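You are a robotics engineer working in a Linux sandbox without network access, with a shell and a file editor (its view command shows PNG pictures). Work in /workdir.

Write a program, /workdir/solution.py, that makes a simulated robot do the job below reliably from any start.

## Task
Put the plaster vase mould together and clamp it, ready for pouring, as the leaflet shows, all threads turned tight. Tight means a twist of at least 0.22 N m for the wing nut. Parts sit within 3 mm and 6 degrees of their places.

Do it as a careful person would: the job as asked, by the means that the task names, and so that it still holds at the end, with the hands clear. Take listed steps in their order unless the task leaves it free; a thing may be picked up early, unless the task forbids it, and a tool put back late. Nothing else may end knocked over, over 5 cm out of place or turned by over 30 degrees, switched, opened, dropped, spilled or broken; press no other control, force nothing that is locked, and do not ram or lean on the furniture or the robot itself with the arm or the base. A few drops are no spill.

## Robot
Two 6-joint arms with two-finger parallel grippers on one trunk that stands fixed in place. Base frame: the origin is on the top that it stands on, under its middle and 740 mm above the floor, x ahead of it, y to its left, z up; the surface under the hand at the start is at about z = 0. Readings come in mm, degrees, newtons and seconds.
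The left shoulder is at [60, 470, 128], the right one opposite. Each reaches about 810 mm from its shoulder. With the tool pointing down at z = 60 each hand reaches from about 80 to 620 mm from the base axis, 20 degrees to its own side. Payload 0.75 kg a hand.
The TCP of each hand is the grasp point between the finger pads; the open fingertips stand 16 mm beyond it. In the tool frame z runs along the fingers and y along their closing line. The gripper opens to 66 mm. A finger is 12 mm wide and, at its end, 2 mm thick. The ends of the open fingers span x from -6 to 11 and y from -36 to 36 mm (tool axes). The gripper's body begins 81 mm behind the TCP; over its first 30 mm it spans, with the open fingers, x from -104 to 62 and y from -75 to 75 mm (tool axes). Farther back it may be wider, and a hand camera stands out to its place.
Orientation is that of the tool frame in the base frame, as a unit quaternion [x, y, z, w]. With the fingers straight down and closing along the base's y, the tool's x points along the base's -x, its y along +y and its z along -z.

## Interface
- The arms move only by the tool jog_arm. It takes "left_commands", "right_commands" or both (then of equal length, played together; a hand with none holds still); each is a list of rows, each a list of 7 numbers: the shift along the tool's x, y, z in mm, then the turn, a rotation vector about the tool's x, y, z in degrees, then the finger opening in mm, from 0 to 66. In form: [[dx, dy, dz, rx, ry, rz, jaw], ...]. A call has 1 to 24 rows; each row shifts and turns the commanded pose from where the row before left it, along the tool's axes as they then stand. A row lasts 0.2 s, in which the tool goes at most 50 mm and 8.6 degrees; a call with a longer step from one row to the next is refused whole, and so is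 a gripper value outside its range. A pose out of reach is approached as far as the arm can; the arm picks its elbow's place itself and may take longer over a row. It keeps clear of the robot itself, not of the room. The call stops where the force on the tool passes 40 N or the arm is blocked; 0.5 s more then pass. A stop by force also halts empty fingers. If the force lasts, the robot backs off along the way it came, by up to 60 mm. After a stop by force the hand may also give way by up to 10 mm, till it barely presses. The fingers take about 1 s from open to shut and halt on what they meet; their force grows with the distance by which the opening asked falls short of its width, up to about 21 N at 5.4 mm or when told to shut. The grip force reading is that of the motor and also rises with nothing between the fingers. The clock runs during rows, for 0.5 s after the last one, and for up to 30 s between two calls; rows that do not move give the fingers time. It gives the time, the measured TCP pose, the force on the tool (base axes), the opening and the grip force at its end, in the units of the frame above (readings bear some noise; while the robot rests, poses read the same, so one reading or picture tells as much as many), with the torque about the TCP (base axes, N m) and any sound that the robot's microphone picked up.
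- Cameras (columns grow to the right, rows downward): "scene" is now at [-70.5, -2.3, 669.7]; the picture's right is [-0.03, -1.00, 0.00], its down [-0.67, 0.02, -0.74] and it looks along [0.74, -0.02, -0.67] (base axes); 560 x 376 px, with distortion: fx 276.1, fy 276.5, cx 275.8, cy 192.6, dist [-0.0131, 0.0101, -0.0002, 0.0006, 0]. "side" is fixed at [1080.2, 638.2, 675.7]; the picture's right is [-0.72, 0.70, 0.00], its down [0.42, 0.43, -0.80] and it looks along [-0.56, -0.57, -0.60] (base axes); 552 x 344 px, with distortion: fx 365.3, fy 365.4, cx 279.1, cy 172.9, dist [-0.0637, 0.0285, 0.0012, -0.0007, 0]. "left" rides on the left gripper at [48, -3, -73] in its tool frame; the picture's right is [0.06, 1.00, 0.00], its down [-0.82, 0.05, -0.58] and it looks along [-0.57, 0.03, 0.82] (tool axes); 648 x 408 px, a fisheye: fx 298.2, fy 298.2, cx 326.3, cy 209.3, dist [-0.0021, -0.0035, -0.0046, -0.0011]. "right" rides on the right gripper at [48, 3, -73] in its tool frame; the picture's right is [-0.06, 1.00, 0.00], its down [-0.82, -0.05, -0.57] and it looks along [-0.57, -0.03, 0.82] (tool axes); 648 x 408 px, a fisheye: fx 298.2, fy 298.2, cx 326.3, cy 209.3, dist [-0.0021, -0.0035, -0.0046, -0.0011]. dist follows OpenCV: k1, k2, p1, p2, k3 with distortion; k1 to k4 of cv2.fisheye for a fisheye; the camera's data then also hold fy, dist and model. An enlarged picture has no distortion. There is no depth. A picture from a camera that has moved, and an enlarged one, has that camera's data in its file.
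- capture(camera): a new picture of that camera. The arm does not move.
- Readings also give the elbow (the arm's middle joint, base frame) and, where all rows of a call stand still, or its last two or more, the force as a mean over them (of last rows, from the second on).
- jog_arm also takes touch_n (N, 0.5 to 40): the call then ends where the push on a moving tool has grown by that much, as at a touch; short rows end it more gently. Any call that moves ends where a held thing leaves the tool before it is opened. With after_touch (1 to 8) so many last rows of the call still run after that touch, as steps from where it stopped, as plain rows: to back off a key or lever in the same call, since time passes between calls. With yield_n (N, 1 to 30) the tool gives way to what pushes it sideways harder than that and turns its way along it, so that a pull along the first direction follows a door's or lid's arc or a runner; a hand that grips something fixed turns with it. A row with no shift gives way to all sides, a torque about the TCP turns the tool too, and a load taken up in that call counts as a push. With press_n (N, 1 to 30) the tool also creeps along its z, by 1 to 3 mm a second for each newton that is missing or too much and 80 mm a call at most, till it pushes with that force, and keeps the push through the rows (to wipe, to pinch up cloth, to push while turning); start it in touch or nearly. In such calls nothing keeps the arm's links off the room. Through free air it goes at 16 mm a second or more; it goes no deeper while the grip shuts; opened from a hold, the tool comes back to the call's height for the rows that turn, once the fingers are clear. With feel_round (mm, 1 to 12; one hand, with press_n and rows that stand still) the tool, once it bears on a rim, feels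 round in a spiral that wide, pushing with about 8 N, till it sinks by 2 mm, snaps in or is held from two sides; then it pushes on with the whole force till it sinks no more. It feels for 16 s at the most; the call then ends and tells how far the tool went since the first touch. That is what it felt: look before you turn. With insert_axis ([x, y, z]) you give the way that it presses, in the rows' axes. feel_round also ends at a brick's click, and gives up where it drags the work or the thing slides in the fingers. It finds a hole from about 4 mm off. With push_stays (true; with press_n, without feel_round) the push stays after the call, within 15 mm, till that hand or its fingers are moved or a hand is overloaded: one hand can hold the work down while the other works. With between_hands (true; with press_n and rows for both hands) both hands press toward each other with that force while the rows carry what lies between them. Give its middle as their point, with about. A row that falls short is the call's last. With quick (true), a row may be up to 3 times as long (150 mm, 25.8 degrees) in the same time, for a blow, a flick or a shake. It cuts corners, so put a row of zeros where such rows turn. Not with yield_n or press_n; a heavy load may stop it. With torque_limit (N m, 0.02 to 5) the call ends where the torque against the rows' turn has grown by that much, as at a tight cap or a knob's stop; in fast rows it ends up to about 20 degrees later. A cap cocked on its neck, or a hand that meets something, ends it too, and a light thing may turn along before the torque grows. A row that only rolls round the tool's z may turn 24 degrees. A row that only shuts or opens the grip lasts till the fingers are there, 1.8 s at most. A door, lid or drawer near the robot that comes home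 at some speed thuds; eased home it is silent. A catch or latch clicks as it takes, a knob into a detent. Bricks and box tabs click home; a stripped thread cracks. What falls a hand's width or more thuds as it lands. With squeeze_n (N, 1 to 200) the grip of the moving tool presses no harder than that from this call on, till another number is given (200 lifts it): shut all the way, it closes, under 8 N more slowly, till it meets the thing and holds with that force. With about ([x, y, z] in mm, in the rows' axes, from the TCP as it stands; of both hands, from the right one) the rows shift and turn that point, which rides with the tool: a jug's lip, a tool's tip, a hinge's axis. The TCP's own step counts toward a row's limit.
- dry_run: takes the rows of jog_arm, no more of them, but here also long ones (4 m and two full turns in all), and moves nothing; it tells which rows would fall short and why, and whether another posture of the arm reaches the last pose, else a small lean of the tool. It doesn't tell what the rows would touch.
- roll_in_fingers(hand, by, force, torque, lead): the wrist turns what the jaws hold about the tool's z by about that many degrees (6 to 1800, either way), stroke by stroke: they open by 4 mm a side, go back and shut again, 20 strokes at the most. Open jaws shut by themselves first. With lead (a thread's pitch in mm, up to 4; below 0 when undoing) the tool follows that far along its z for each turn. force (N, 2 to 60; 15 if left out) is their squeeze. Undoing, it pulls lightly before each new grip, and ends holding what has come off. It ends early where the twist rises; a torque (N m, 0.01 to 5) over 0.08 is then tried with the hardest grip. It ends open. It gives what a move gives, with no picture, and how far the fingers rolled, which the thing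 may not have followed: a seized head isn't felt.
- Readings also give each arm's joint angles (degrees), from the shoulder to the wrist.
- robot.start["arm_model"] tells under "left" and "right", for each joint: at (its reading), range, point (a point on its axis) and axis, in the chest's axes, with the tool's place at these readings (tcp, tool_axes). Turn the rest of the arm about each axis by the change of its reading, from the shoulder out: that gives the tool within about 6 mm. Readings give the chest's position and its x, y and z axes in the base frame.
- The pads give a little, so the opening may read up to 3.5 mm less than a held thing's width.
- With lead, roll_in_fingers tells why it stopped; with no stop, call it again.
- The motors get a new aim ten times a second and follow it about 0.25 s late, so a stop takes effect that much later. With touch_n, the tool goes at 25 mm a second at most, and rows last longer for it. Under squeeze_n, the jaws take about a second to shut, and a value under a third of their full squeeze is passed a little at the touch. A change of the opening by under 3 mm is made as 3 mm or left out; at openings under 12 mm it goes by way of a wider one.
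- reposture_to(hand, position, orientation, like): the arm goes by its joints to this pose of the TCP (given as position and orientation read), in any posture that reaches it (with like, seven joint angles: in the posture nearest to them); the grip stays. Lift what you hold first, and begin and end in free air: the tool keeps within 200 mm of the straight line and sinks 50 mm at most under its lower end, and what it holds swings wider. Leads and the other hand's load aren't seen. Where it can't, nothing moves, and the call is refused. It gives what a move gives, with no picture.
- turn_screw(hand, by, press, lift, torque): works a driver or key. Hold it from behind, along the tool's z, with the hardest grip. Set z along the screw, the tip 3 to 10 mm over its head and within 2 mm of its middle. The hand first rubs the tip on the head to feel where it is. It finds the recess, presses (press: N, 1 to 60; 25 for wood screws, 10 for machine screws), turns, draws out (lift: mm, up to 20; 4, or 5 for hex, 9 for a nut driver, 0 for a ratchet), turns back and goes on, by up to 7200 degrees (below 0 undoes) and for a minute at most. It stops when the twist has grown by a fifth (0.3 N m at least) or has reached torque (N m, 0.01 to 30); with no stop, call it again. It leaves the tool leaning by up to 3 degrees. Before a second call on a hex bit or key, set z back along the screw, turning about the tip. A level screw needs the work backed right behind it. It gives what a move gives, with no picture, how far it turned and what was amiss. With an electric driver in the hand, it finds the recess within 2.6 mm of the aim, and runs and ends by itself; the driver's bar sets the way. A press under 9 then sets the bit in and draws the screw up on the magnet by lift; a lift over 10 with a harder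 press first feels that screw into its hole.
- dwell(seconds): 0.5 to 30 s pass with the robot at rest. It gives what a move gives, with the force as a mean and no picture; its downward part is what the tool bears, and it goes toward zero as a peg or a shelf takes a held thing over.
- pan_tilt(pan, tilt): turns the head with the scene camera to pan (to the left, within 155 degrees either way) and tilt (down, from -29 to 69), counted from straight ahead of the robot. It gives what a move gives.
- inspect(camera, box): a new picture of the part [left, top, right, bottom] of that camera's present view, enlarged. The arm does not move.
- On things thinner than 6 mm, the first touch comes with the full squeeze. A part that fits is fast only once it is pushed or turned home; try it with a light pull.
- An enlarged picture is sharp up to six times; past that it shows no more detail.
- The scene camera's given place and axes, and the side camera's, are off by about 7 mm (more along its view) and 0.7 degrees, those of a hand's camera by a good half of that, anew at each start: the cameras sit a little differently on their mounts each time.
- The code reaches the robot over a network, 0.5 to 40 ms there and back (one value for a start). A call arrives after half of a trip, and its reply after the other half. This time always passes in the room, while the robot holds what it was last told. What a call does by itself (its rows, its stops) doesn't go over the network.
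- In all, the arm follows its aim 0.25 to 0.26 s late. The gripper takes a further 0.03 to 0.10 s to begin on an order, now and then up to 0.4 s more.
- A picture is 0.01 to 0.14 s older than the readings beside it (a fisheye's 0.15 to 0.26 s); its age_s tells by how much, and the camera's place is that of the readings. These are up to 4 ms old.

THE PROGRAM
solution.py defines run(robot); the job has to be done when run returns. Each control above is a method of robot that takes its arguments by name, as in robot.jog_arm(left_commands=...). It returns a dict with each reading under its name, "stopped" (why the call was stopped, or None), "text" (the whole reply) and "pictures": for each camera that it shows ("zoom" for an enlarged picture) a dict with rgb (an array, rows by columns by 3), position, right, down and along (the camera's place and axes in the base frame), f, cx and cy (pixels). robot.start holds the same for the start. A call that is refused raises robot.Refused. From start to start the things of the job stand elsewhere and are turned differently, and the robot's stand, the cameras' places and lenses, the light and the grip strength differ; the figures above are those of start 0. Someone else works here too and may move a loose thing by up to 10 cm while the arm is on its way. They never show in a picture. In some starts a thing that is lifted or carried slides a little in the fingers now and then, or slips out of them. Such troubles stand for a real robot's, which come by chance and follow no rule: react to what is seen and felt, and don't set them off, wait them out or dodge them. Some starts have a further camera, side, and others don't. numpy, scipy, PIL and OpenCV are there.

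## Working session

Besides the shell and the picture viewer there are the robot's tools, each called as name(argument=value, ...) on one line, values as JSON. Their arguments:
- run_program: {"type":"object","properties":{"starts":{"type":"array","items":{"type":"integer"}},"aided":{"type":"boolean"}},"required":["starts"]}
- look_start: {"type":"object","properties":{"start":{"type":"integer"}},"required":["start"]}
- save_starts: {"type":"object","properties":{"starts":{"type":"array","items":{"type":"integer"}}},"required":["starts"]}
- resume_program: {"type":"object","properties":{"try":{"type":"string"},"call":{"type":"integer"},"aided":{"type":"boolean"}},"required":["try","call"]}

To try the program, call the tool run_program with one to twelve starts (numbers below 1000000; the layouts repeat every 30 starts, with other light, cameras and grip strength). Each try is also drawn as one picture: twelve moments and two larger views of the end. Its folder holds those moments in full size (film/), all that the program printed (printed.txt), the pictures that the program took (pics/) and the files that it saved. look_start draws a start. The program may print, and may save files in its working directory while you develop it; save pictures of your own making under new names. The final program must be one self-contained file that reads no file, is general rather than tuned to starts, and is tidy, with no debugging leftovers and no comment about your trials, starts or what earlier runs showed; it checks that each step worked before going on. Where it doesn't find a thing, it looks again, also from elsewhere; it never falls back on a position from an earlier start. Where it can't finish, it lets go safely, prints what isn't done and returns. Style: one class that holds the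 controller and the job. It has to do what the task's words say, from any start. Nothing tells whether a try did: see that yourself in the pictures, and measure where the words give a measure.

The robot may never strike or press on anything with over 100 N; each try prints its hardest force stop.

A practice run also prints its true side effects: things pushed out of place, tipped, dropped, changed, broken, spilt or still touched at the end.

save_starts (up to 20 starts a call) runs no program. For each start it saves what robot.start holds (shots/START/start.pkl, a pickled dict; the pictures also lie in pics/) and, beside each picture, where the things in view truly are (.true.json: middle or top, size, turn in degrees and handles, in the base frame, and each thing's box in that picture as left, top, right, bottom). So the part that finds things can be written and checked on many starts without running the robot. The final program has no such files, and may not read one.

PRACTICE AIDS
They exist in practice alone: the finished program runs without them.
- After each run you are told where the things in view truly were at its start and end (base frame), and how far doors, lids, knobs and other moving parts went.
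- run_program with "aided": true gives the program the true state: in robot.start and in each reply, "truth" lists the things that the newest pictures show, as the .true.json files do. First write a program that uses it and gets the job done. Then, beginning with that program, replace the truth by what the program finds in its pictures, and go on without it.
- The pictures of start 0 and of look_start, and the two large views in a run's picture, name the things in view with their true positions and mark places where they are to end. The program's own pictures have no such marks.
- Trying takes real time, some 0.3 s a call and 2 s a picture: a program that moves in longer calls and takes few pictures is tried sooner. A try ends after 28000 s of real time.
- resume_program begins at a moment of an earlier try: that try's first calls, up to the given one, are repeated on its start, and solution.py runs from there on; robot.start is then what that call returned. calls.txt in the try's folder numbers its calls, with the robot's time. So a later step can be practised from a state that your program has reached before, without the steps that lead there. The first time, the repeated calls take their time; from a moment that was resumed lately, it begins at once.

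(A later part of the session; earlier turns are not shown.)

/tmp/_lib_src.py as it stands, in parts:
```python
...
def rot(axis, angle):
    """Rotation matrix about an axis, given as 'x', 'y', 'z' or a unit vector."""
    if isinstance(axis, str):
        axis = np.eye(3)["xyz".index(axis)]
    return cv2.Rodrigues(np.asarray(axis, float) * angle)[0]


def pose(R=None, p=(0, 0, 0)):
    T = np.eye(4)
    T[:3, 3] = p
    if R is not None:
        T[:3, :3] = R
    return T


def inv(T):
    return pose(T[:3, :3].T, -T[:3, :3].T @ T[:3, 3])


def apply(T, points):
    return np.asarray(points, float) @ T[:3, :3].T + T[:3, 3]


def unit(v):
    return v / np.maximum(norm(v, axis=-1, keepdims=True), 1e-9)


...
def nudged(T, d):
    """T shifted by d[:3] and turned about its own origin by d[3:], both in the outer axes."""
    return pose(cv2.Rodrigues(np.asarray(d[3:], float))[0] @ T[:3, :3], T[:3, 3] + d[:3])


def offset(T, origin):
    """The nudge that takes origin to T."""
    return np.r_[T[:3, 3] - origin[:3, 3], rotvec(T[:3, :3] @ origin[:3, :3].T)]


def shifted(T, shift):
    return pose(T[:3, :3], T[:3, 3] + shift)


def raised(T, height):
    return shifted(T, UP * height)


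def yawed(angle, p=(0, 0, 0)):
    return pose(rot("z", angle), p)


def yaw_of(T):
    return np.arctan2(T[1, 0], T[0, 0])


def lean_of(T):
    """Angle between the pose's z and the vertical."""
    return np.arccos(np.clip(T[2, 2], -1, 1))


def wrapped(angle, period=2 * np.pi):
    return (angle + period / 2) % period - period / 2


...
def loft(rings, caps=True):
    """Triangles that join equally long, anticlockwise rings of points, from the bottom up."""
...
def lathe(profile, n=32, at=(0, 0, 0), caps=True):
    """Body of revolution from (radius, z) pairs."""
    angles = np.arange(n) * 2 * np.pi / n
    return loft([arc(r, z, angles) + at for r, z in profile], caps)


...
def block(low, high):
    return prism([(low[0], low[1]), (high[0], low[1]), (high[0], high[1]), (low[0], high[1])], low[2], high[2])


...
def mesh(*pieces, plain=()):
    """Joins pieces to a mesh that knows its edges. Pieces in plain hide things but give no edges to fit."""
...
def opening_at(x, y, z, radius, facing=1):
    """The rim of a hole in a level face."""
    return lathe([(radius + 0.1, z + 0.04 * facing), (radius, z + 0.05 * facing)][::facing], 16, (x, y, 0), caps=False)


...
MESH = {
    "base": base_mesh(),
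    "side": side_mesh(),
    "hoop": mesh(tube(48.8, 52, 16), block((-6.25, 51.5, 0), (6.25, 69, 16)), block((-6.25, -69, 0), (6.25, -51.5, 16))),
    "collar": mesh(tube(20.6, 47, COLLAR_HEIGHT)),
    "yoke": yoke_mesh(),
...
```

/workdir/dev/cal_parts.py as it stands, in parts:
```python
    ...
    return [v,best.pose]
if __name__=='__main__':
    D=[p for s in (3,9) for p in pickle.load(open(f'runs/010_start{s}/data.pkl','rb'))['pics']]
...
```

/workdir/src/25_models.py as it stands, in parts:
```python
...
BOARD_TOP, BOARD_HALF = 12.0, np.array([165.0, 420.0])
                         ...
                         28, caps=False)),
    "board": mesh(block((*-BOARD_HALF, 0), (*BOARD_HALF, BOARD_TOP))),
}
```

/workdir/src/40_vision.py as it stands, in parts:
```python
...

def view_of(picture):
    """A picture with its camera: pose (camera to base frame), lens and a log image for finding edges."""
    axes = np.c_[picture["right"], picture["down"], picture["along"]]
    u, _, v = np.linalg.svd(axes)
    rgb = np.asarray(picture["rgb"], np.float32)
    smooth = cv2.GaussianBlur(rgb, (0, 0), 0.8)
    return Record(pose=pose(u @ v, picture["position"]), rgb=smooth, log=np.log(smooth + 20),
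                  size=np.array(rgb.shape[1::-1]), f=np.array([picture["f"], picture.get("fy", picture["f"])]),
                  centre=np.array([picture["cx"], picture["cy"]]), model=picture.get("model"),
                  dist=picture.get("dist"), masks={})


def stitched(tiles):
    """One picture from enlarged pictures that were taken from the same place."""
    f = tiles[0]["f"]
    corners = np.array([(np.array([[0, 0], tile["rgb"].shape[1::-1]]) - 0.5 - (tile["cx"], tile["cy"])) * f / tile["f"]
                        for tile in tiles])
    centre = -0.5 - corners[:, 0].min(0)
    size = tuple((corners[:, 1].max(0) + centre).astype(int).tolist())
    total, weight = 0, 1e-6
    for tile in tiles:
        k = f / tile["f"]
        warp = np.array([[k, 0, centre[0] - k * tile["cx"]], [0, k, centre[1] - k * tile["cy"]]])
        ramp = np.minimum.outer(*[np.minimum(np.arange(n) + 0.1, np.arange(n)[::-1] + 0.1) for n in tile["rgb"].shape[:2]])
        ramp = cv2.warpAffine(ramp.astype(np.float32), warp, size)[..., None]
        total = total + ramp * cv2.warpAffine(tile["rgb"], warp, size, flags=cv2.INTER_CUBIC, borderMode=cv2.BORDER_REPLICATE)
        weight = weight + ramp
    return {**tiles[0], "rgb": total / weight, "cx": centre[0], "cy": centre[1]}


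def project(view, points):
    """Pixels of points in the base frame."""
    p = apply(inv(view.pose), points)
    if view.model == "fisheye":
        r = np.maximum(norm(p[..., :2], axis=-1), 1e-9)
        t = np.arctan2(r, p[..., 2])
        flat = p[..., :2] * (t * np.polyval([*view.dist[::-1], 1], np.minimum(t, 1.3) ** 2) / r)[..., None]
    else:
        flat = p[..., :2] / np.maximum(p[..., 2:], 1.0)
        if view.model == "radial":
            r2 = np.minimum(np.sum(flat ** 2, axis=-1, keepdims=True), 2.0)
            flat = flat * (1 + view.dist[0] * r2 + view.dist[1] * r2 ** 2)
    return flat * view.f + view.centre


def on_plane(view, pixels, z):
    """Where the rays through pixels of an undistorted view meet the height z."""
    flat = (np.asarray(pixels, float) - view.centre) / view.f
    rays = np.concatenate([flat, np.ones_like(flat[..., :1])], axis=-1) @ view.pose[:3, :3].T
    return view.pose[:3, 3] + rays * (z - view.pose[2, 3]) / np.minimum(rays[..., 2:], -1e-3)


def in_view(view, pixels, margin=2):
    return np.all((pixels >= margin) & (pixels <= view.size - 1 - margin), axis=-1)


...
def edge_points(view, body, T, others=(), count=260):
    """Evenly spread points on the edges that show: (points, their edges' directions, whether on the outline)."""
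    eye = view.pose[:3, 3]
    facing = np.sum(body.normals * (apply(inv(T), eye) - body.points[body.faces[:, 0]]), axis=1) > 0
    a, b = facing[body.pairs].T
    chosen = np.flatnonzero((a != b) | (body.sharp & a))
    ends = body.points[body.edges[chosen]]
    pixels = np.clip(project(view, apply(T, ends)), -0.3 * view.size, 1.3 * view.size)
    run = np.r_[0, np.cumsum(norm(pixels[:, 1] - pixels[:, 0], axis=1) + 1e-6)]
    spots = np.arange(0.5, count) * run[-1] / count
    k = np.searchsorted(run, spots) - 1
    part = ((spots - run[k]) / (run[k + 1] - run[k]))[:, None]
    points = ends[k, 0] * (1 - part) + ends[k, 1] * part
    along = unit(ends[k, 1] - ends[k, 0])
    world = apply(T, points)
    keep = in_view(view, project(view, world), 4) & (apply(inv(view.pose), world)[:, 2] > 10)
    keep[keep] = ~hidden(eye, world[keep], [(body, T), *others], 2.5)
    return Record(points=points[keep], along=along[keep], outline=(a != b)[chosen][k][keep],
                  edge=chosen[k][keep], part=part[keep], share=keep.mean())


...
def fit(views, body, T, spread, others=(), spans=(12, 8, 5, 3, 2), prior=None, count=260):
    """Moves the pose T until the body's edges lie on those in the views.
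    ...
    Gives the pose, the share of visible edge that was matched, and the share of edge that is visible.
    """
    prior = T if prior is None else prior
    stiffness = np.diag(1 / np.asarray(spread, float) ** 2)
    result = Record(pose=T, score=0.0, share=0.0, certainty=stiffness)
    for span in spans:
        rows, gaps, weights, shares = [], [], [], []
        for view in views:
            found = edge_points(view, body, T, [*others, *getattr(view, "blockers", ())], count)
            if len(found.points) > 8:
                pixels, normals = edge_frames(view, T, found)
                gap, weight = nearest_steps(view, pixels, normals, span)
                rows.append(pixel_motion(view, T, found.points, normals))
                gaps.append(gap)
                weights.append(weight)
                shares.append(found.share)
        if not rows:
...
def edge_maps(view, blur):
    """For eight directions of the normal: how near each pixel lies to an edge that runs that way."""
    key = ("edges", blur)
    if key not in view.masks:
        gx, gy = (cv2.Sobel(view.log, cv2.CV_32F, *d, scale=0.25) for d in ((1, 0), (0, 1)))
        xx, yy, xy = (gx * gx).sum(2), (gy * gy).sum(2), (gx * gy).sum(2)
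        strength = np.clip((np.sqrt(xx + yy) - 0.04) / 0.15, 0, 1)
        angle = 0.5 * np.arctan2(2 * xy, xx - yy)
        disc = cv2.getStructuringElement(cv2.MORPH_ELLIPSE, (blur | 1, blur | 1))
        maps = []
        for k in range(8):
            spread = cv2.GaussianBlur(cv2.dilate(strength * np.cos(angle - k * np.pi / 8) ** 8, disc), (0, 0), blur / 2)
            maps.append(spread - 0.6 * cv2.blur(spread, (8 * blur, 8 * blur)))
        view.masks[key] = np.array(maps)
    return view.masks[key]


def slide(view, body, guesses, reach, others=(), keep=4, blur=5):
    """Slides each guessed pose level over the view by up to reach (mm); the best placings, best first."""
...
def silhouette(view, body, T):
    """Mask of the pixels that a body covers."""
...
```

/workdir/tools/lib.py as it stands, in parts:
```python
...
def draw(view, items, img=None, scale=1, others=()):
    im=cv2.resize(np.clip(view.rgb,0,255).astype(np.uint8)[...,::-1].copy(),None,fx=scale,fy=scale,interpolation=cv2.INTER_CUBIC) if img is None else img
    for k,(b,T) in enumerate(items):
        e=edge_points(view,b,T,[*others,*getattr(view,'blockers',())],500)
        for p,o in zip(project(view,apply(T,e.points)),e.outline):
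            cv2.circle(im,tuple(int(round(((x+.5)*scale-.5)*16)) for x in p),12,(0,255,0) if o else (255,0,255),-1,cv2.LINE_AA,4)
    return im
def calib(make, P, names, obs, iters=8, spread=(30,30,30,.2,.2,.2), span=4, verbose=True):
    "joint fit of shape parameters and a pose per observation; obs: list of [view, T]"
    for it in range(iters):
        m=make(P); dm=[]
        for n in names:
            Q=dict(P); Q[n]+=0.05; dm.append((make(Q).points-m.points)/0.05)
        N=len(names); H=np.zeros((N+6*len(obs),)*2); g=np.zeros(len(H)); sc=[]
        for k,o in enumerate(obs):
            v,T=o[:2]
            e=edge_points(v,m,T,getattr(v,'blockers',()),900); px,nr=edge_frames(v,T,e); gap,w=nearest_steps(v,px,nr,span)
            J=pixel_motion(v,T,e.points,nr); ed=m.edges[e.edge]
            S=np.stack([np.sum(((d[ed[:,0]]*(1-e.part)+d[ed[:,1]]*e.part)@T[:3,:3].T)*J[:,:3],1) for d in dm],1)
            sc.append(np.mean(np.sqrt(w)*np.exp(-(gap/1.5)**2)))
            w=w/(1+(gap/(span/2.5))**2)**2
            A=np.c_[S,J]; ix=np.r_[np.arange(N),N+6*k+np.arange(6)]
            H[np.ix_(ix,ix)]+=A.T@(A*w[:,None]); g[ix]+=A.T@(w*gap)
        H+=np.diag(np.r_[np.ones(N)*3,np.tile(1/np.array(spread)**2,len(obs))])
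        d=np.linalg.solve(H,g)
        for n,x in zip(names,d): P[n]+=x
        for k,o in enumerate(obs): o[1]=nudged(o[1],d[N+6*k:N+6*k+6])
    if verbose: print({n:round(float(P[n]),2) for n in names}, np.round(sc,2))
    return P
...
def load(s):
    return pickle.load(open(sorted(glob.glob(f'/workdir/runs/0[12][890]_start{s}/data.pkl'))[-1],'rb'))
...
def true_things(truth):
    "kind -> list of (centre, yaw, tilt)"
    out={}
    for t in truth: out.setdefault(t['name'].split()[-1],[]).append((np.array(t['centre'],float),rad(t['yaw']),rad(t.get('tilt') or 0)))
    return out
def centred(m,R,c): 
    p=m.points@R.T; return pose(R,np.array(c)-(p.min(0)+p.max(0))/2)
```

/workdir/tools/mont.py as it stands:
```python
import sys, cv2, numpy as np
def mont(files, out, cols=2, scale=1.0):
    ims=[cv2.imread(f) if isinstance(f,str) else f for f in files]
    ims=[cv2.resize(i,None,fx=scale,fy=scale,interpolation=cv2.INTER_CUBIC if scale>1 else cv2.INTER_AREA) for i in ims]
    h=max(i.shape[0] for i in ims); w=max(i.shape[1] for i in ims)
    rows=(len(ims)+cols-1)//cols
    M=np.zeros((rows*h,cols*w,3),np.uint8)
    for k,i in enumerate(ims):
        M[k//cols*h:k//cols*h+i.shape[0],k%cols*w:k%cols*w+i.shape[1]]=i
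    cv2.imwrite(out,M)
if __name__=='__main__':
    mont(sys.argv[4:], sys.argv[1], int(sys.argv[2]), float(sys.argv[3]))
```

```bash
cd /workdir; cat > /tmp/b.py <<'E'
import sys,time; sys.path.insert(0,'/workdir/tools')
from lib import *
B=pickle.load(open('/tmp/boards.pkl','rb')); S={}; poses={}
for s in (0,1,2,3,4,6,8,9,12,13,14,16,17,19,21,22,23,24,25,26,27):
    D=load(s); v=view_of(stitched(D['pics'])); tr=true_things(D['start']); v.pose,Tb,C=B[s]
    bm=silhouette(v,MESH['board'],Tb); grey=np.median(v.rgb[bm>0],0)
    L=np.log((v.rgb+3)/(grey+3)); F=np.dstack([L[...,0]-L[...,1],L[...,1]-L[...,2],L[...,1]])
    allm=bm*0
    for k in ('base','side','hoop','collar','yoke','funnel','nut'):
        for c,yw,ti in tr[k]:
            if k=='side' and ti: continue
            Rs=[rot('z',yw)] if k!='nut' or not ti else [rot('z',yw)@rot('x',a*ti) for a in (1,-1)]
            r=max((fit([v],MESH[k],C@centred(MESH[k],R,c),(3,3,3,.05,.05,.05),spans=(8,5,3)) for R in Rs),key=lambda r:r.score)
            m=silhouette(v,MESH[k],r.pose); allm|=m
            if k=='base': m=m&(F[...,2]<0)
            m=cv2.erode(m,np.ones((3,3)))
            S.setdefault(k,[]).append(np.percentile(F[m>0],[10,50,90],axis=0)); poses.setdefault(k,[]).append(r.score)
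    allm=cv2.dilate(allm,np.ones((9,9)))
    S.setdefault('board',[]).append(np.percentile(F[(cv2.erode(bm,np.ones((9,9)))>0)&(allm==0)],[2,50,98],axis=0))
    tm=silhouette(v,mesh(block((265,-560,-1),(620,560,0))),np.eye(4))
    S.setdefault('table',[]).append(np.percentile(F[(tm>0)&(cv2.dilate(bm,np.ones((5,5)))==0)&(allm==0)],[2,50,98],axis=0))
    if s<5: print(grey)
for k,a in S.items():
    a=np.array(a); print(k, np.round(np.percentile(poses.get(k,[0]),[0,10,50]),2))
    for j,n in enumerate(('R-G','G-B','lum')): print('   ',n,' | '.join(f'{a[:,i,j].min():.2f} {np.median(a[:,i,j]):.2f} {a[:,i,j].max():.2f}' for i in range(3)))
E
python3 /tmp/b.py
```

```text
[109.25 110.02 105.15]
[137.18 135.8  132.86]
[138.65 126.26 113.84]
[117.   117.22 111.28]
[104.25 122.2  125.61]
base [0.74 0.76 0.79]
    R-G -0.18 -0.16 -0.13 | -0.13 -0.11 -0.10 | -0.03 -0.02 -0.00
    G-B -0.18 -0.17 -0.14 | -0.14 -0.13 -0.11 | -0.03 -0.01 0.01
    lum -0.70 -0.58 -0.43 | -0.29 -0.21 -0.14 | -0.09 -0.05 -0.04
side [0.75 0.79 0.86]
    R-G -0.04 0.01 0.02 | 0.00 0.02 0.04 | 0.02 0.04 0.10
    G-B -0.01 0.01 0.03 | 0.01 0.04 0.08 | 0.04 0.08 0.15
    lum -0.53 -0.10 0.17 | 0.02 0.20 0.43 | 0.57 0.63 0.67
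hoop [0.83 0.85 0.88]
    R-G 0.48 0.63 0.69 | 0.80 0.85 0.90 | 0.93 0.96 1.02
    G-B 0.02 0.05 0.07 | 0.09 0.12 0.14 | 0.13 0.17 0.25
    lum -1.39 -1.33 -1.24 | -1.08 -0.99 -0.80 | -0.40 -0.34 -0.15
collar [0.81 0.82 0.84]
    R-G -0.02 0.01 0.02 | -0.00 0.01 0.03 | 0.03 0.04 0.07
    G-B -0.02 0.01 0.02 | 0.01 0.02 0.03 | 0.05 0.07 0.12
    lum -0.33 -0.27 -0.22 | 0.54 0.59 0.63 | 0.59 0.64 0.68
yoke [0.93 0.93 0.94]
    R-G 0.23 0.25 0.26 | 0.27 0.28 0.29 | 0.30 0.32 0.34
    G-B 0.18 0.19 0.21 | 0.23 0.24 0.25 | 0.30 0.32 0.34
    lum -1.11 -1.04 -0.96 | -0.32 -0.29 -0.27 | -0.26 -0.24 -0.21
funnel [0.92 0.92 0.93]
    R-G 0.21 0.23 0.24 | 0.31 0.33 0.35 | 0.40 0.41 0.42
    G-B 0.75 0.83 0.89 | 1.45 1.60 1.81 | 2.09 2.31 2.47
    lum -0.55 -0.52 -0.42 | -0.26 -0.22 -0.15 | 0.24 0.28 0.33
nut [0.45 0.54 0.77]
    R-G -0.02 0.17 0.22 | 0.14 0.23 0.27 | 0.25 0.28 0.39
    G-B -0.01 0.46 0.55 | 0.31 0.64 0.72 | 0.69 0.76 1.09
    lum -1.14 -0.71 -0.25 | -0.80 -0.08 0.18 | -0.16 0.17 0.80
board [0. 0. 0.]
    R-G -0.04 -0.03 -0.02 | -0.01 -0.01 -0.00 | 0.02 0.07 0.23
    G-B -0.02 -0.01 -0.01 | -0.00 0.00 0.01 | 0.07 0.11 0.33
    lum -0.95 -0.91 -0.81 | 0.01 0.02 0.04 | 0.17 0.21 0.27
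table [0. 0. 0.]
    R-G -0.01 0.05 0.11 | 0.13 0.14 0.15 | 0.17 0.18 0.33
    G-B -0.02 0.04 0.14 | 0.18 0.20 0.21 | 0.24 0.26 0.31
    lum -0.47 -0.38 -0.25 | 0.15 0.18 0.22 | 0.28 0.37 0.62
```

```bash
cd /workdir; cat > /tmp/c.py <<'E'
import sys,time; sys.path.insert(0,'/workdir/tools')
from lib import *
B=pickle.load(open('/tmp/boards.pkl','rb'))
def fx(P):
    g=P.get
    return mesh(block((-40-g('hx'),345-g('hy'),12),(-40+g('hx'),345+g('hy'),32)),opening_at(-40,345,32,g('hr')),*[lathe([(g('pr'),12),(g('pr'),g('ph'))],10,(-50,y,0)) for y in (180,255)],
      *[block((-125-g('rx'),270+s*g('ry')-g('rw'),12),(-125+g('rx'),270+s*g('ry')+g('rw'),24)) for s in (-1,1)])
P=dict(hx=22,hy=22,hr=11,pr=3.2,ph=18,rx=26,ry=55,rw=6)
def lf(P):
    g=P.get; n=unit(np.array([g('h'),0,g('x0')-g('x1')]))*g('t')
    return mesh(loft([[(x,-210,z),(x,210,z),(x-n[0],210,z-n[2]),(x-n[0],-210,z-n[2])] for x,z in ((g('x0'),3),(g('x1'),g('h')))]))
L=dict(x0=96.5,x1=-36,h=265,t=4)
obs=[];ol=[]
for s in (26,13,25,22,14,16,27,2,1,0):
    D=load(s); v=view_of(stitched(D['pics'])); tr=true_things(D['start']); v.pose,Tb,C=B[s]
    v.blockers=[(MESH[k],C@centred(MESH[k],rot('z',tr[k][0][1]),tr[k][0][0])) for k in ('yoke','funnel')]
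    obs.append([v,Tb]); c,yw,_=tr['leaflet'][0]; ol.append([v,C@yawed(yw-np.pi/2,(*c[:2],0))])
calib(fx,P,list(P),obs,span=6,spread=(.3,.3,.1,.0001,.0001,.0001));calib(fx,P,list(P),obs,span=3,spread=(.3,.3,.1,.0001,.0001,.0001))
o0=[o[1] for o in ol]
calib(lf,L,['x1','t'],ol,span=12,spread=(.3,1,.1,.0001,.0001,.01));calib(lf,L,['x1','t'],ol,span=4,spread=(.3,1,.1,.0001,.0001,.01))
print([offset(o[1],T)[:3].round(0) for o,T in zip(ol,o0)])
v,T=obs[0]; im=draw(v,[(fx(P),T),(lf(L),ol[0][1])]); cv2.imwrite('view/a.png',im[200:,560:1400])
E
python3 /tmp/c.py
```

```text
{'hx': 23.81, 'hy': 23.78, 'hr': 11.83, 'pr': 3.08, 'ph': 18.2, 'rx': 26.29, 'ry': 55.15, 'rw': 5.06} [0.85 0.86 0.82 0.84 0.84 0.81 0.84 0.82 0.81 0.82]
{'hx': 23.78, 'hy': 23.81, 'hr': 11.85, 'pr': 3.04, 'ph': 18.22, 'rx': 25.74, 'ry': 55.14, 'rw': 4.93} [0.88 0.87 0.84 0.87 0.86 0.82 0.86 0.84 0.83 0.85]
{'x1': -40.97, 't': 1.5} [0.41 0.25 0.19 0.23 0.3  0.26 0.17 0.29 0.2  0.24]
{'x1': -41.13, 't': 0.54} [0.39 0.45 0.45 0.42 0.51 0.49 0.48 0.47 0.43 0.3 ]
[array([ 0.,  3., -0.]), array([-1., -2., -0.]), array([ 1., -1.,  0.]), array([-1., -6.,  0.]), array([ 2.,  1., -0.]), array([-1.,  4.,  0.]), array([ 1., -1.,  0.]), array([ 1., -3., -0.]), array([-0., -7.,  0.]), array([ 0.,  0., -0.])]
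```

View /workdir/view/a.png

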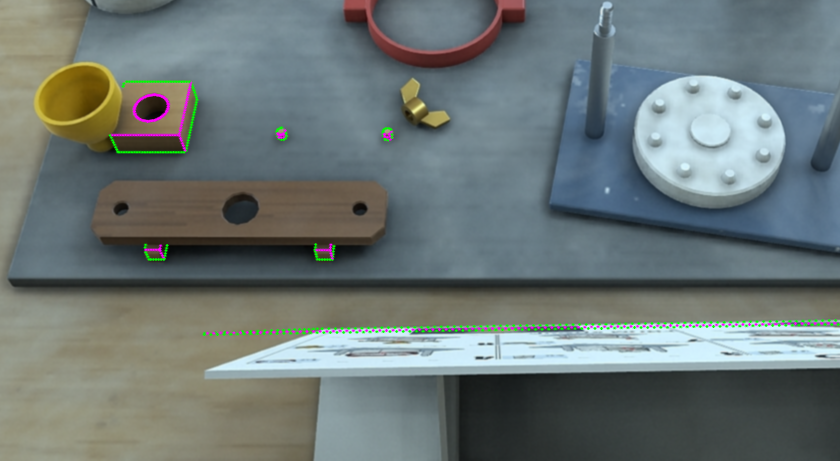

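```bash
cd /workdir; sed -i 's/x1=-36,h=265,t=4/x1=-62,h=265,t=4/; s/\[.x1.,.t.\]/["x1","t","x0"]/g' /tmp/c.py; python3 /tmp/c.py | tail -2
```

```text
{'x1': -57.99, 't': 6.73, 'x0': 97.47} [0.61 0.61 0.6  0.61 0.61 0.6  0.59 0.6  0.6  0.58]
[array([-1.,  2.,  0.]), array([1., 8., 0.]), array([0., 4., 0.]), array([-1., -0.,  1.]), array([ 1.,  8., -0.]), array([ 0., -8.,  0.]), array([ 0.,  3., -0.]), array([-0., -1.,  1.]), array([ 0., -1.,  0.]), array([ 1.,  9., -0.])]
```

View /workdir/view/a.png

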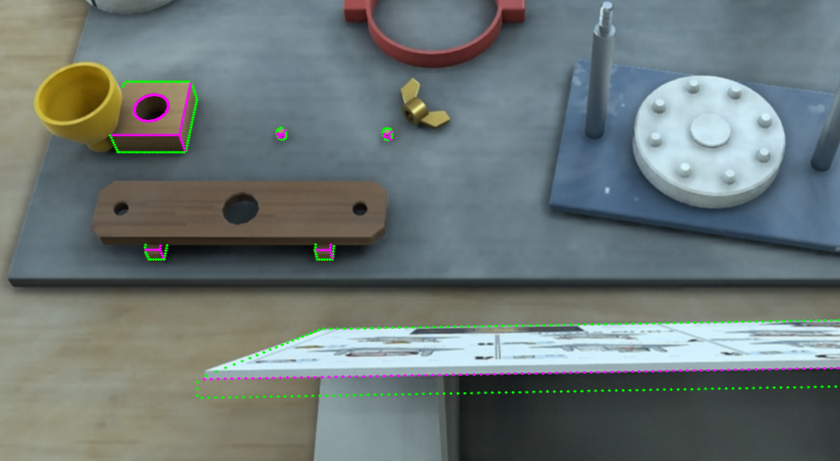

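```bash
cd /workdir; python3 - <<'E'
s=open('/workdir/src/25_models.py').read()
s=s.replace('''    "board": mesh(block((*-BOARD_HALF, 0), (*BOARD_HALF, BOARD_TOP))),
}
''','''    "board": mesh(block((*-BOARD_HALF, 0), (*BOARD_HALF, BOARD_TOP))),
    "fittings": mesh(block((-64, 321, BOARD_TOP), (-16, 369, 32)), opening_at(-40, 345, 32, 11.8),
                     *[lathe([(3, BOARD_TOP), (3, 18)], 8, (-50, y, 0)) for y in (180, 255)],
                     *[block((-151, y - 5, BOARD_TOP), (-99, y + 5, 24)) for y in (215, 325)]),
    "leaflet": mesh(loft([[(x, -210, z), (x, 210, z), (x - 3.5, 210, z - 2), (x - 3.5, -210, z - 2)]
                          for x, z in ((96.5, 3), (-54.5, 265))]),
                    plain=[block((-97, -190, 0), (90, 190, 3)), block((-65, -135, 0), (-50, 135, 255))]),
}
COUNT = {"base": 1, "funnel": 1, "hoop": 1, "yoke": 1, "collar": 1, "side": 4, "nut": 2}

# The turn about its own axis after which a thing looks the same, and the ways in which it can lie.
PERIOD = {"base": 180, "side": 360, "hoop": 180, "collar": 90, "yoke": 180, "nut": 180, "funnel": 0}
UPRIGHT, OVERTURNED = np.eye(3), rot("x", np.pi)
RESTS = {
    "base": [UPRIGHT], "hoop": [UPRIGHT], "collar": [UPRIGHT], "yoke": [UPRIGHT, rot("x", np.pi / 2)],
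    "side": [UPRIGHT] + [rot("y", np.pi / 2) @ rot("z", rad(a)) for a in (180, 0, 45, -45)],
    "nut": [UPRIGHT, OVERTURNED] + [rot("x", rad(a)) @ rot("z", rad(b)) for a, b in ((70, 0), (90, -15), (90, 15), (120, 0))],
    "funnel": [UPRIGHT, OVERTURNED, rot("y", rad(90)), rot("y", rad(70))],
}

# Colours against the board's grey: ranges of log(red / green), log(green / blue) and log(green).
PLASTER = ((-0.08, 0.1), (-0.08, 0.12), (0.36, 9))
TINT = {
    "base": ((-9, -0.05), (-9, -0.06), (-1.2, 0.2)), "side": PLASTER, "collar": PLASTER, "leaflet": PLASTER,
    "hoop": ((0.6, 9), (-0.2, 0.3), (-9, 9)), "yoke": ((0.21, 0.36), (0.15, 0.33), (-0.6, -0.1)),
    "funnel": ((0.1, 0.6), (1.05, 9), (-9, 9)), "nut": ((0.08, 0.36), (0.45, 1.05), (-9, 9)),
    "board": ((-0.07, 0.06), (-0.06, 0.07), (-1.3, 0.33)),
}
''')
open('/workdir/src/25_models.py','w').write(s)
E
cat > src/45_find.py <<'E'


# ---------------------------------------------------------------- finding things

TABLE = np.array([[120.0, -580.0], [650.0, 580.0]])
SEEN = 0.55


def scale_at(view, point):
    """Pixels to the millimetre at a point."""
    return view.f[0] / max(apply(inv(view.pose), point)[2], 10)


def around(view, point, radius, scale):
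    """The part of a view that lies round a point, resampled to a scale."""
    k = min(scale / scale_at(view, point), 2.0)
    half = int(1.25 * radius * scale_at(view, point) * k) + 12
    shift = half - project(view, point) * k
    rgb = cv2.GaussianBlur(view.rgb, (0, 0), 0.5 / k) if k < 0.7 else view.rgb
    rgb = cv2.warpAffine(rgb, np.c_[np.eye(2) * k, shift], (2 * half, 2 * half), borderMode=cv2.BORDER_REPLICATE)
    return Record(pose=view.pose, rgb=rgb, size=np.array([2 * half] * 2), f=view.f * k, centre=view.centre * k + shift,
                  frame=view.frame * k + shift, blockers=view.blockers, edges={})


def locate(view, kind, guesses, reach, others=(), tilt=0.1, keep=4):
    """The best fit of a thing within reach (mm) of one of the guessed poses."""
    body = MESH[kind]
    middles = np.array([apply(T, body.middle) for T in guesses])
    small = around(view, middles.mean(0), body.radius + reach + np.ptp(middles, axis=0).max() / 2, 2 / (body.radius / 25) ** 0.5)
    spread = (8, 8, 5, tilt, tilt, 0.2)
    fits = [fit([small], body, T, spread, others, (9, 6, 4, 3), count=160) for T in slide(small, body, guesses, reach, others, keep)]
    if not fits:
        return Record(pose=guesses[0], score=0.0, share=0.0)
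    best = max(fits, key=lambda found: found.score)
    first = int(np.clip(3 * view.f[0] / small.f[0], 3, 12))
    return fit([view], body, best.pose, spread, others, (first, (first + 3) // 2, 3))


def tinted(view, kind):
    """Mask of the pixels that have a kind's colour."""
    r, g, b = np.moveaxis(np.log((view.rgb + 3) / (view.grey + 3)), 2, 0)
    return np.all([(low < v) & (v < high) for v, (low, high) in zip((r - g, g - b, g), TINT[kind])], axis=0).astype(np.uint8)


def patch(view, low, high):
    """Mask of a box on the table."""
    return silhouette(view, mesh(block(low, high)), np.eye(4))


def floor_under(board, point):
    return BOARD_TOP if np.all(np.abs(apply(inv(board), point)[:2]) < BOARD_HALF) else 0.0


def resting(kind, R, point, floor):
    """The pose of a thing that is turned by R, has its middle over a point and lies on a floor."""
    T = pose(R, point - R @ MESH[kind].middle)
    return raised(T, floor - apply(T, MESH[kind].points)[:, 2].min())


def ways_to_lie(view, kind, pixel, board):
    """Poses in which a thing would show its middle at a pixel: a list for each way that it can lie."""
    ways = []
    for k, R in enumerate(RESTS[kind]):
        height = np.ptp(MESH[kind].points @ R[2])
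        floor = floor_under(board, on_plane(view, pixel, BOARD_TOP + height / 2)) + (12 if kind == "yoke" and not k else 0)
        point = on_plane(view, pixel, floor + height / 2)
        period = PERIOD[kind] if abs(R[2, 2]) > 0.9 else 360
        step = {"base": 8, "yoke": 8, "hoop": 12, "collar": 90}.get(kind, 20)
        ways.append([resting(kind, rot("z", rad(a)) @ R, point, floor) for a in range(0, max(period, 1), step)])
    return ways


def search(view, kind, count, board, others):
    """Up to count things of a kind that the view shows besides the other bodies."""
    body, found = MESH[kind], []
    colour = tinted(view, kind)
    left = cv2.morphologyEx(colour, cv2.MORPH_OPEN, np.ones((3, 3))) & patch(view, (*TABLE[0], 0), (*TABLE[1], 40))
    for other in [*others, *view.blockers]:
        left &= 1 - cv2.dilate(silhouette(view, *other), np.ones((5, 5)))
    for _ in range(count + 5):
        gap = int(body.radius * 0.2 * scale_at(view, on_plane(view, view.size / 2, 0))) | 1
        _, labels = cv2.connectedComponents(cv2.dilate(left, np.ones((gap, gap))))
        labels *= left
        if len(found) == count or not labels.any():
            break
        blob = (labels == np.bincount(labels.ravel())[1:].argmax() + 1).astype(np.uint8)
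        pixels = np.argwhere(blob)[:, ::-1]
        scale = scale_at(view, on_plane(view, pixels.mean(0), 30))
        if len(pixels) < 0.06 * (body.radius * scale) ** 2:
            break
        middle = pixels.mean(0)
        if kind == "side":
            middle = np.argwhere((depth := cv2.blur(blob.astype(np.float32), (int(30 * scale),) * 2)) == depth.max())[0, ::-1]
        bodies = [*others, *[(body, T) for T in found]]
        best = Record(score=0.0)
        for guesses in ways_to_lie(view, kind, middle, board):
            tried = locate(view, kind, guesses, min(0.8 * body.radius, 45), bodies, 0.25 if kind == "nut" else 0.05)
            mask = silhouette(view, body, tried.pose)
            near = np.sum(blob & mask) / min(len(pixels), 0.25 * mask.sum() + 1)
            tried.score *= min(1.0, near + 0.3) * min(1.0, tried.share / 0.3)
            if tried.score > best.score:
                best = tried
            if best.score > 0.78:
                break
        if best.score > SEEN:
            found.append(best.pose)
            left &= 1 - cv2.dilate(silhouette(view, body, best.pose), np.ones((7, 7)))
        else:
            left &= 1 - blob
    return found


def outline_fit(view, kind, guesses, reach, spread):
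    """Fits a big thing by the outline of its colour alone, and then to the picture itself."""
    mask = cv2.morphologyEx(tinted(view, kind), cv2.MORPH_CLOSE, np.ones((5, 5)))
    plain = Record(**{**vars(view), "edges": {}, "rgb": cv2.GaussianBlur(np.dstack([60 + 120 * mask] * 3).astype(np.float32), (0, 0), 1.5)})
    small = around(plain, apply(guesses[0], MESH[kind].middle), MESH[kind].radius + reach, 0.35)
    fits = [fit([plain], MESH[kind], T, spread, spans=(24, 16, 10, 6, 4), count=400) for T in slide(small, MESH[kind], guesses, reach, keep=3)]
    return fit([view], MESH[kind], max(fits, key=lambda found: found.score).pose, spread, spans=(4, 3), count=500)
E
python3 - <<'E'
s=open('/workdir/src/40_vision.py').read()
a=s.index('def view_of'); b=s.index('def stitched')
s=s[:a]+'''def view_of(picture):
    """An enlarged picture with its camera, whose pose takes camera axes to the base frame."""
    u, _, v = np.linalg.svd(np.c_[picture["right"], picture["down"], picture["along"]])
    rgb = cv2.GaussianBlur(np.asarray(picture["rgb"], np.float32), (0, 0), 0.8)
    size = np.array(rgb.shape[1::-1])
    return Record(pose=pose(u @ v, picture["position"]), rgb=rgb, size=size, frame=np.array([(0, 0), size - 1]),
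                  f=np.array([picture["f"], picture.get("fy", picture["f"])]), centre=np.array([picture["cx"], picture["cy"]]),
                  blockers=[], edges={})


'''+s[b:]
a=s.index('def project'); b=s.index('def on_plane')
s=s[:a]+'''def project(view, points):
    """Pixels of points in the base frame."""
    p = (points - view.pose[:3, 3]) @ view.pose[:3, :3]
    return p[..., :2] / np.maximum(p[..., 2:], 1.0) * view.f + view.centre


'''+s[b:]
s=s.replace('''    return np.all((pixels >= margin) & (pixels <= view.size - 1 - margin), axis=-1)''','''    low, high = np.maximum(view.frame[0], 0), np.minimum(view.frame[1], view.size - 1)
    return np.all((pixels >= low + margin) & (pixels <= high - margin), axis=-1)''')
s=s.replace('''[*others, *getattr(view, "blockers", ())], count)''','others, count)').replace('[(body, T), *others], 2.5)','[(body, T), *others, *view.blockers], 2.5)')
s=s.replace('''    key = ("edges", blur)
    if key not in view.masks:
        gx, gy = (cv2.Sobel(view.log, cv2.CV_32F''','''    if blur not in view.edges:
        gx, gy = (cv2.Sobel(np.log(np.maximum(view.rgb, 0) + 20), cv2.CV_32F''').replace('view.masks[key]','view.edges[blur]')
s=s.replace("through pixels of an undistorted view","through pixels")
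open('/workdir/src/40_vision.py','w').write(s)
E
sed -i "s/\[\*others,\*getattr(view,'blockers',())\]/others/; s/getattr(v,'blockers',()),900/(),900/" tools/lib.py
cat > dev/test_find.py <<'E'
import sys,time; sys.path.insert(0,'/workdir/tools')
from lib import *
def survey(v):
    v.grey=np.median(v.rgb[patch(v,(330,-280,11),(580,280,12))>0],0)
    r=outline_fit(v,'board',[yawed(rad(a),(455,-20,0)) for a in (-3,0,3)],150,(20,20,12,.02,.02,.05)); T=r.pose
    A=np.eye(6); A[:3,3:]=np.cross(np.eye(3),T[:3,3]-v.pose[:3,3]).T
    P=np.diag(np.array([7,7,7,.012,.012,.012])**2); H=A[2:5]
    d=offset(yawed(yaw_of(T),(*T[:2,3],0)),T)[2:5]
    x=P@H.T@np.linalg.solve(H@P@H.T+np.diag([.3,.0005,.0005])**2,d)
    C=nudged(v.pose,x); T=C@inv(v.pose)@T; v.pose=C; board=yawed(yaw_of(T),(*T[:2,3],0))
    l=outline_fit(v,'leaflet',[yawed(rad(a),(167,-20,0)) for a in (-4,0,4)],170,(10,10,.5,.002,.002,.05))
    things=[('leaflet',l.pose),('fittings',board)]
    for k,n in COUNT.items():
        things+=[(k,T) for T in search(v,k,n,board,[(MESH[a],b) for a,b in things if not (a=='fittings' and k in('yoke','funnel'))])]
    return board,things,r.score,l.score
if __name__=='__main__':
  out={}
  for s in map(int,sys.argv[1:]) if sys.argv[1:] else range(30):
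    D=load(s); t0=time.time(); v=view_of(stitched(D['pics'])); tr=true_things(D['start'])
    board,things,sb,sl=survey(v); dt=time.time()-t0
    c,yw,_=tr['board'][0]; C=yawed(yw-np.pi/2,(*c[:2],0))@inv(board)
    Tb=[T for k,T in things if k=='base']
    if Tb: 
        C=yawed(wrapped(tr['base'][0][1]-yaw_of(Tb[0]),np.pi))@inv(pose(None,Tb[0][:3,3]*[1,1,0])); C=shifted(C,tr['base'][0][0]*[1,1,0])
    msg=[]
    for k in [*COUNT,'leaflet']:
        F=[C@T for a,T in things if a==k]
        for c,yw,ti in tr[k]:
            mid=lambda T:(lambda p:(p.min(0)+p.max(0))/2)(apply(T,MESH[k].points))
            if not F: msg.append(f'MISS {k}'); continue
            T=min(F,key=lambda T:norm(mid(T)-c)); e=norm(mid(T)-c); ey=np.degrees(wrapped(yaw_of(T)-yw,rad(PERIOD.get(k,90) or .01))) if k!='collar' and not(k=='side' and ti) else 0; et=np.degrees(lean_of(T)-ti)
            if e>30: msg.append(f'MISS {k} {c}')
            elif e>(10 if k=='leaflet' else 7) or abs(ey)>8 or abs(et)>10: msg.append(f'{k} {(mid(T)-c).round()} y{ey:.0f} t{et:.0f}')
    print(s,f'{sb:.2f} {sl:.2f} {dt:.0f}s',(board[:2,3]-tr['board'][0][0][:2]).round(),'z',Tb and Tb[0][2,3].round(1),'; '.join(msg),flush=True)
    out[s]=(board,things); cv2.imwrite(f'/tmp/find{s}.png',draw(v,[(MESH['board'],board)]+[(MESH[k],T) for k,T in things]))
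    pickle.dump((v.pose,board,things),open(f'/tmp/found{s}.pkl','wb'))
E
export OMP_NUM_THREADS=1 OPENBLAS_NUM_THREADS=1; python3 dev/test_find.py $(seq 0 14) > /tmp/o1 2>&1 & python3 dev/test_find.py $(seq 15 29) > /tmp/o2 2>&1; wait; cat /tmp/o1 /tmp/o2
```

```text
0 0.88 0.70 5s [-8.  4.] z [] MISS base
1 0.80 0.69 4s [3. 6.] z [] MISS base
2 0.89 0.74 4s [-8.  6.] z [] MISS base
3 0.85 0.67 5s [7. 8.] z [] MISS base; MISS side [ 438. -204.   50.]
4 0.85 0.74 4s [4. 5.] z [] MISS base; MISS side [608. -25.  50.]
5 0.85 0.64 5s [-0. 12.] z [] MISS base; MISS side [587. -52.  50.]; nut [ 2. -3.  0.] y16 t7
6 0.89 0.69 4s [7. 3.] z [] MISS base
7 0.84 0.65 5s [12. -3.] z [] MISS base
8 0.86 0.71 4s [3. 3.] z [] MISS base
9 0.84 0.71 5s [6. 6.] z [] MISS base
10 0.85 0.76 5s [-6. -2.] z [] MISS base
11 0.79 0.72 5s [ 2. -5.] z [] MISS base; MISS side [ 619. -261.   50.]
12 0.86 0.71 4s [-3. 12.] z [] MISS base
13 0.90 0.76 5s [12. -2.] z [] MISS base; MISS side [ 391. -206.   50.]; MISS side [ 362. -314.   50.]
14 0.87 0.75 4s [-2.  2.] z [] MISS base
15 0.71 0.68 5s [-4.  5.] z [] MISS base
16 0.81 0.64 4s [-0. -2.] z [] MISS base
17 0.81 0.66 4s [4. 8.] z [] MISS base; side [ 9. -6. -4.] y1 t1
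18 0.60 0.63 4s [ 5. -9.] z [] MISS base; funnel [-14.  16.  10.] y-0 t-1; hoop [-13.  13.  12.] y0 t0; yoke [-13.  13.   8.] y1 t1; collar [-9. 16.  6.] y0 t1; side [-7.  7.  9.] y1 t0; side [-15.   9.  15.] y0 t0; side [-15.  10.  14.] y1 t0; nut [-9. 13.  6.] y-0 t0; nut [-9. 16.  3.] y-0 t-7; leaflet [-7. 18. -1.] y1 t0
19 0.88 0.71 5s [-3.  9.] z [] MISS base; side [-7.  1.  4.] y-1 t0
20 0.84 0.72 5s [2. 1.] z [] MISS base
21 0.84 0.72 4s [  4. -19.] z [] MISS base
22 0.89 0.65 5s [4. 4.] z [] MISS base; MISS side [ 508. -167.   50.]
23 0.84 0.46 5s [-5.  5.] z [] MISS base
24 0.57 0.68 4s [10. -7.] z [] MISS base; funnel [-14.  10.  12.] y0 t0; hoop [-12.  10.  12.] y-0 t0; yoke [-11.  11.   7.] y1 t1; collar [ 4. 21. -5.] y0 t2; side [-12.   9.  11.] y-1 t0; side [-12.   5.  13.] y0 t0; side [-13.   6.  12.] y0 t0; MISS side [614. -78.  50.]; nut [-5. 13.  4.] y0 t-0; nut [-4. 12.  2.] y1 t1; leaflet [-6.  9. -1.] y0 t0
25 0.76 0.61 5s [-3.  1.] z [] MISS base; side [ 9. -8. -9.] y2 t2; leaflet [ 2. 15. -1.] y-0 t0
26 0.86 0.65 4s [1. 8.] z [] MISS base
27 0.82 0.66 5s [3. 1.] z [] MISS base; MISS side [ 539. -200.   50.]
28 0.85 0.71 6s [ 6. -7.] z [] MISS base; MISS side [599. -23.  50.]; MISS side [ 606. -335.   50.]
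29 0.80 0.63 6s [ -0. -15.] z [] MISS base; MISS side [ 495. -284.   50.]; MISS side [ 614. -179.   50.]; MISS side [ 447. -475.   50.]
```

```bash
cd /workdir; python3 - <<'E'
s=open('/workdir/src/45_find.py').read()
s=s.replace('''        height = np.ptp(MESH[kind].points @ R[2])
        floor = floor_under(board, on_plane(view, pixel, BOARD_TOP + height / 2)) + (12 if kind == "yoke" and not k else 0)
        point = on_plane(view, pixel, floor + height / 2)
''','''        height = np.ptp(MESH[kind].points @ R[2]) * {"base": 0.05, "side": 0.8}.get(kind, 0.5)
        floor = floor_under(board, on_plane(view, pixel, BOARD_TOP + height)) + (12 if kind == "yoke" and not k else 0)
        point = on_plane(view, pixel, floor + height)
''').replace("would show its middle at a pixel","would show its colour at a pixel")
open('/workdir/src/45_find.py','w').write(s)
E
cat > tools/tf.sh <<'E'
export OMP_NUM_THREADS=1 OPENBLAS_NUM_THREADS=1; python3 dev/test_find.py $(seq 0 14) > /tmp/o1 2>&1 & python3 dev/test_find.py $(seq 15 29) > /tmp/o2 2>&1; wait; cat /tmp/o1 /tmp/o2 | cut -c1-170
E
sh tools/tf.sh; python3 tools/mont.py view/a.png 1 0.6 /tmp/find18.png /tmp/find24.png /tmp/find23.png
```

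```text
0 0.88 0.70 4s [-8.  4.] z 15.6 
1 0.80 0.69 4s [3. 6.] z 13.8 
2 0.89 0.74 4s [-8.  6.] z 14.6 
3 0.85 0.67 4s [7. 8.] z 15.4 
4 0.85 0.74 3s [4. 5.] z 13.9 MISS side [608. -25.  50.]
5 0.85 0.64 3s [-0. 12.] z 13.6 nut [-7. -4.  0.] y17 t7
6 0.89 0.69 3s [7. 3.] z 14.5 
7 0.84 0.65 4s [12. -3.] z 14.5 collar [ 8. -0. -3.] y0 t0; side [-6.  0.  3.] y-1 t0; side [-7.  3.  5.] y-1 t0; side [-7. -2.  4.] y-0 t0
8 0.86 0.71 3s [3. 3.] z 13.1 side [-5.  3.  4.] y0 t0
9 0.84 0.71 4s [6. 6.] z 14.9 
10 0.85 0.76 4s [-6. -2.] z 13.2 nut [-7. -3.  2.] y-2 t1
11 0.79 0.72 3s [ 2. -5.] z 14.0 MISS side [ 619. -261.   50.]
12 0.86 0.71 3s [-3. 12.] z 13.5 
13 0.90 0.76 3s [12. -2.] z 14.9 
14 0.87 0.75 4s [-2.  2.] z 14.1 
15 0.71 0.68 3s [-4.  5.] z 15.6 
16 0.81 0.64 4s [-0. -2.] z 12.6 
17 0.81 0.66 4s [4. 8.] z 15.5 
18 0.60 0.63 4s [ 5. -9.] z 27.1 base [-0. -0. 15.] y0 t0; funnel [ 1.  5. 10.] y-0 t-1; hoop [ 0.  1. 12.] y0 t0; yoke [1. 2. 8.] y1 t1; collar [5. 4. 6.] y0 t1; side [ 
19 0.88 0.71 3s [-3.  9.] z 14.4 
20 0.84 0.72 3s [2. 1.] z 15.0 
21 0.84 0.72 4s [  4. -19.] z 13.3 
22 0.89 0.65 3s [4. 4.] z 15.3 
23 0.84 0.46 4s [-5.  5.] z 15.9 
24 0.57 0.68 4s [10. -7.] z 24.2 base [-0.  0. 12.] y0 t1; funnel [-5.  4. 12.] y-0 t0; hoop [-3.  4. 12.] y-0 t0; yoke [-2.  4.  7.] y1 t1; collar [12. 15. -5.] y0 t2; s
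25 0.76 0.61 4s [-3.  1.] z 15.6 leaflet [ 2. 15. -1.] y-0 t0
26 0.86 0.65 3s [1. 8.] z 14.6 
27 0.82 0.66 4s [3. 1.] z 14.4 
28 0.85 0.71 4s [ 6. -7.] z 15.5 
29 0.80 0.63 3s [ -0. -15.] z 11.0 side [-7.  2.  2.] y-0 t0; side [-9.  2.  1.] y-1 t0; side [-8.  1.  3.] y-0 t0; nut [-7. -2.  1.] y1 t1
```

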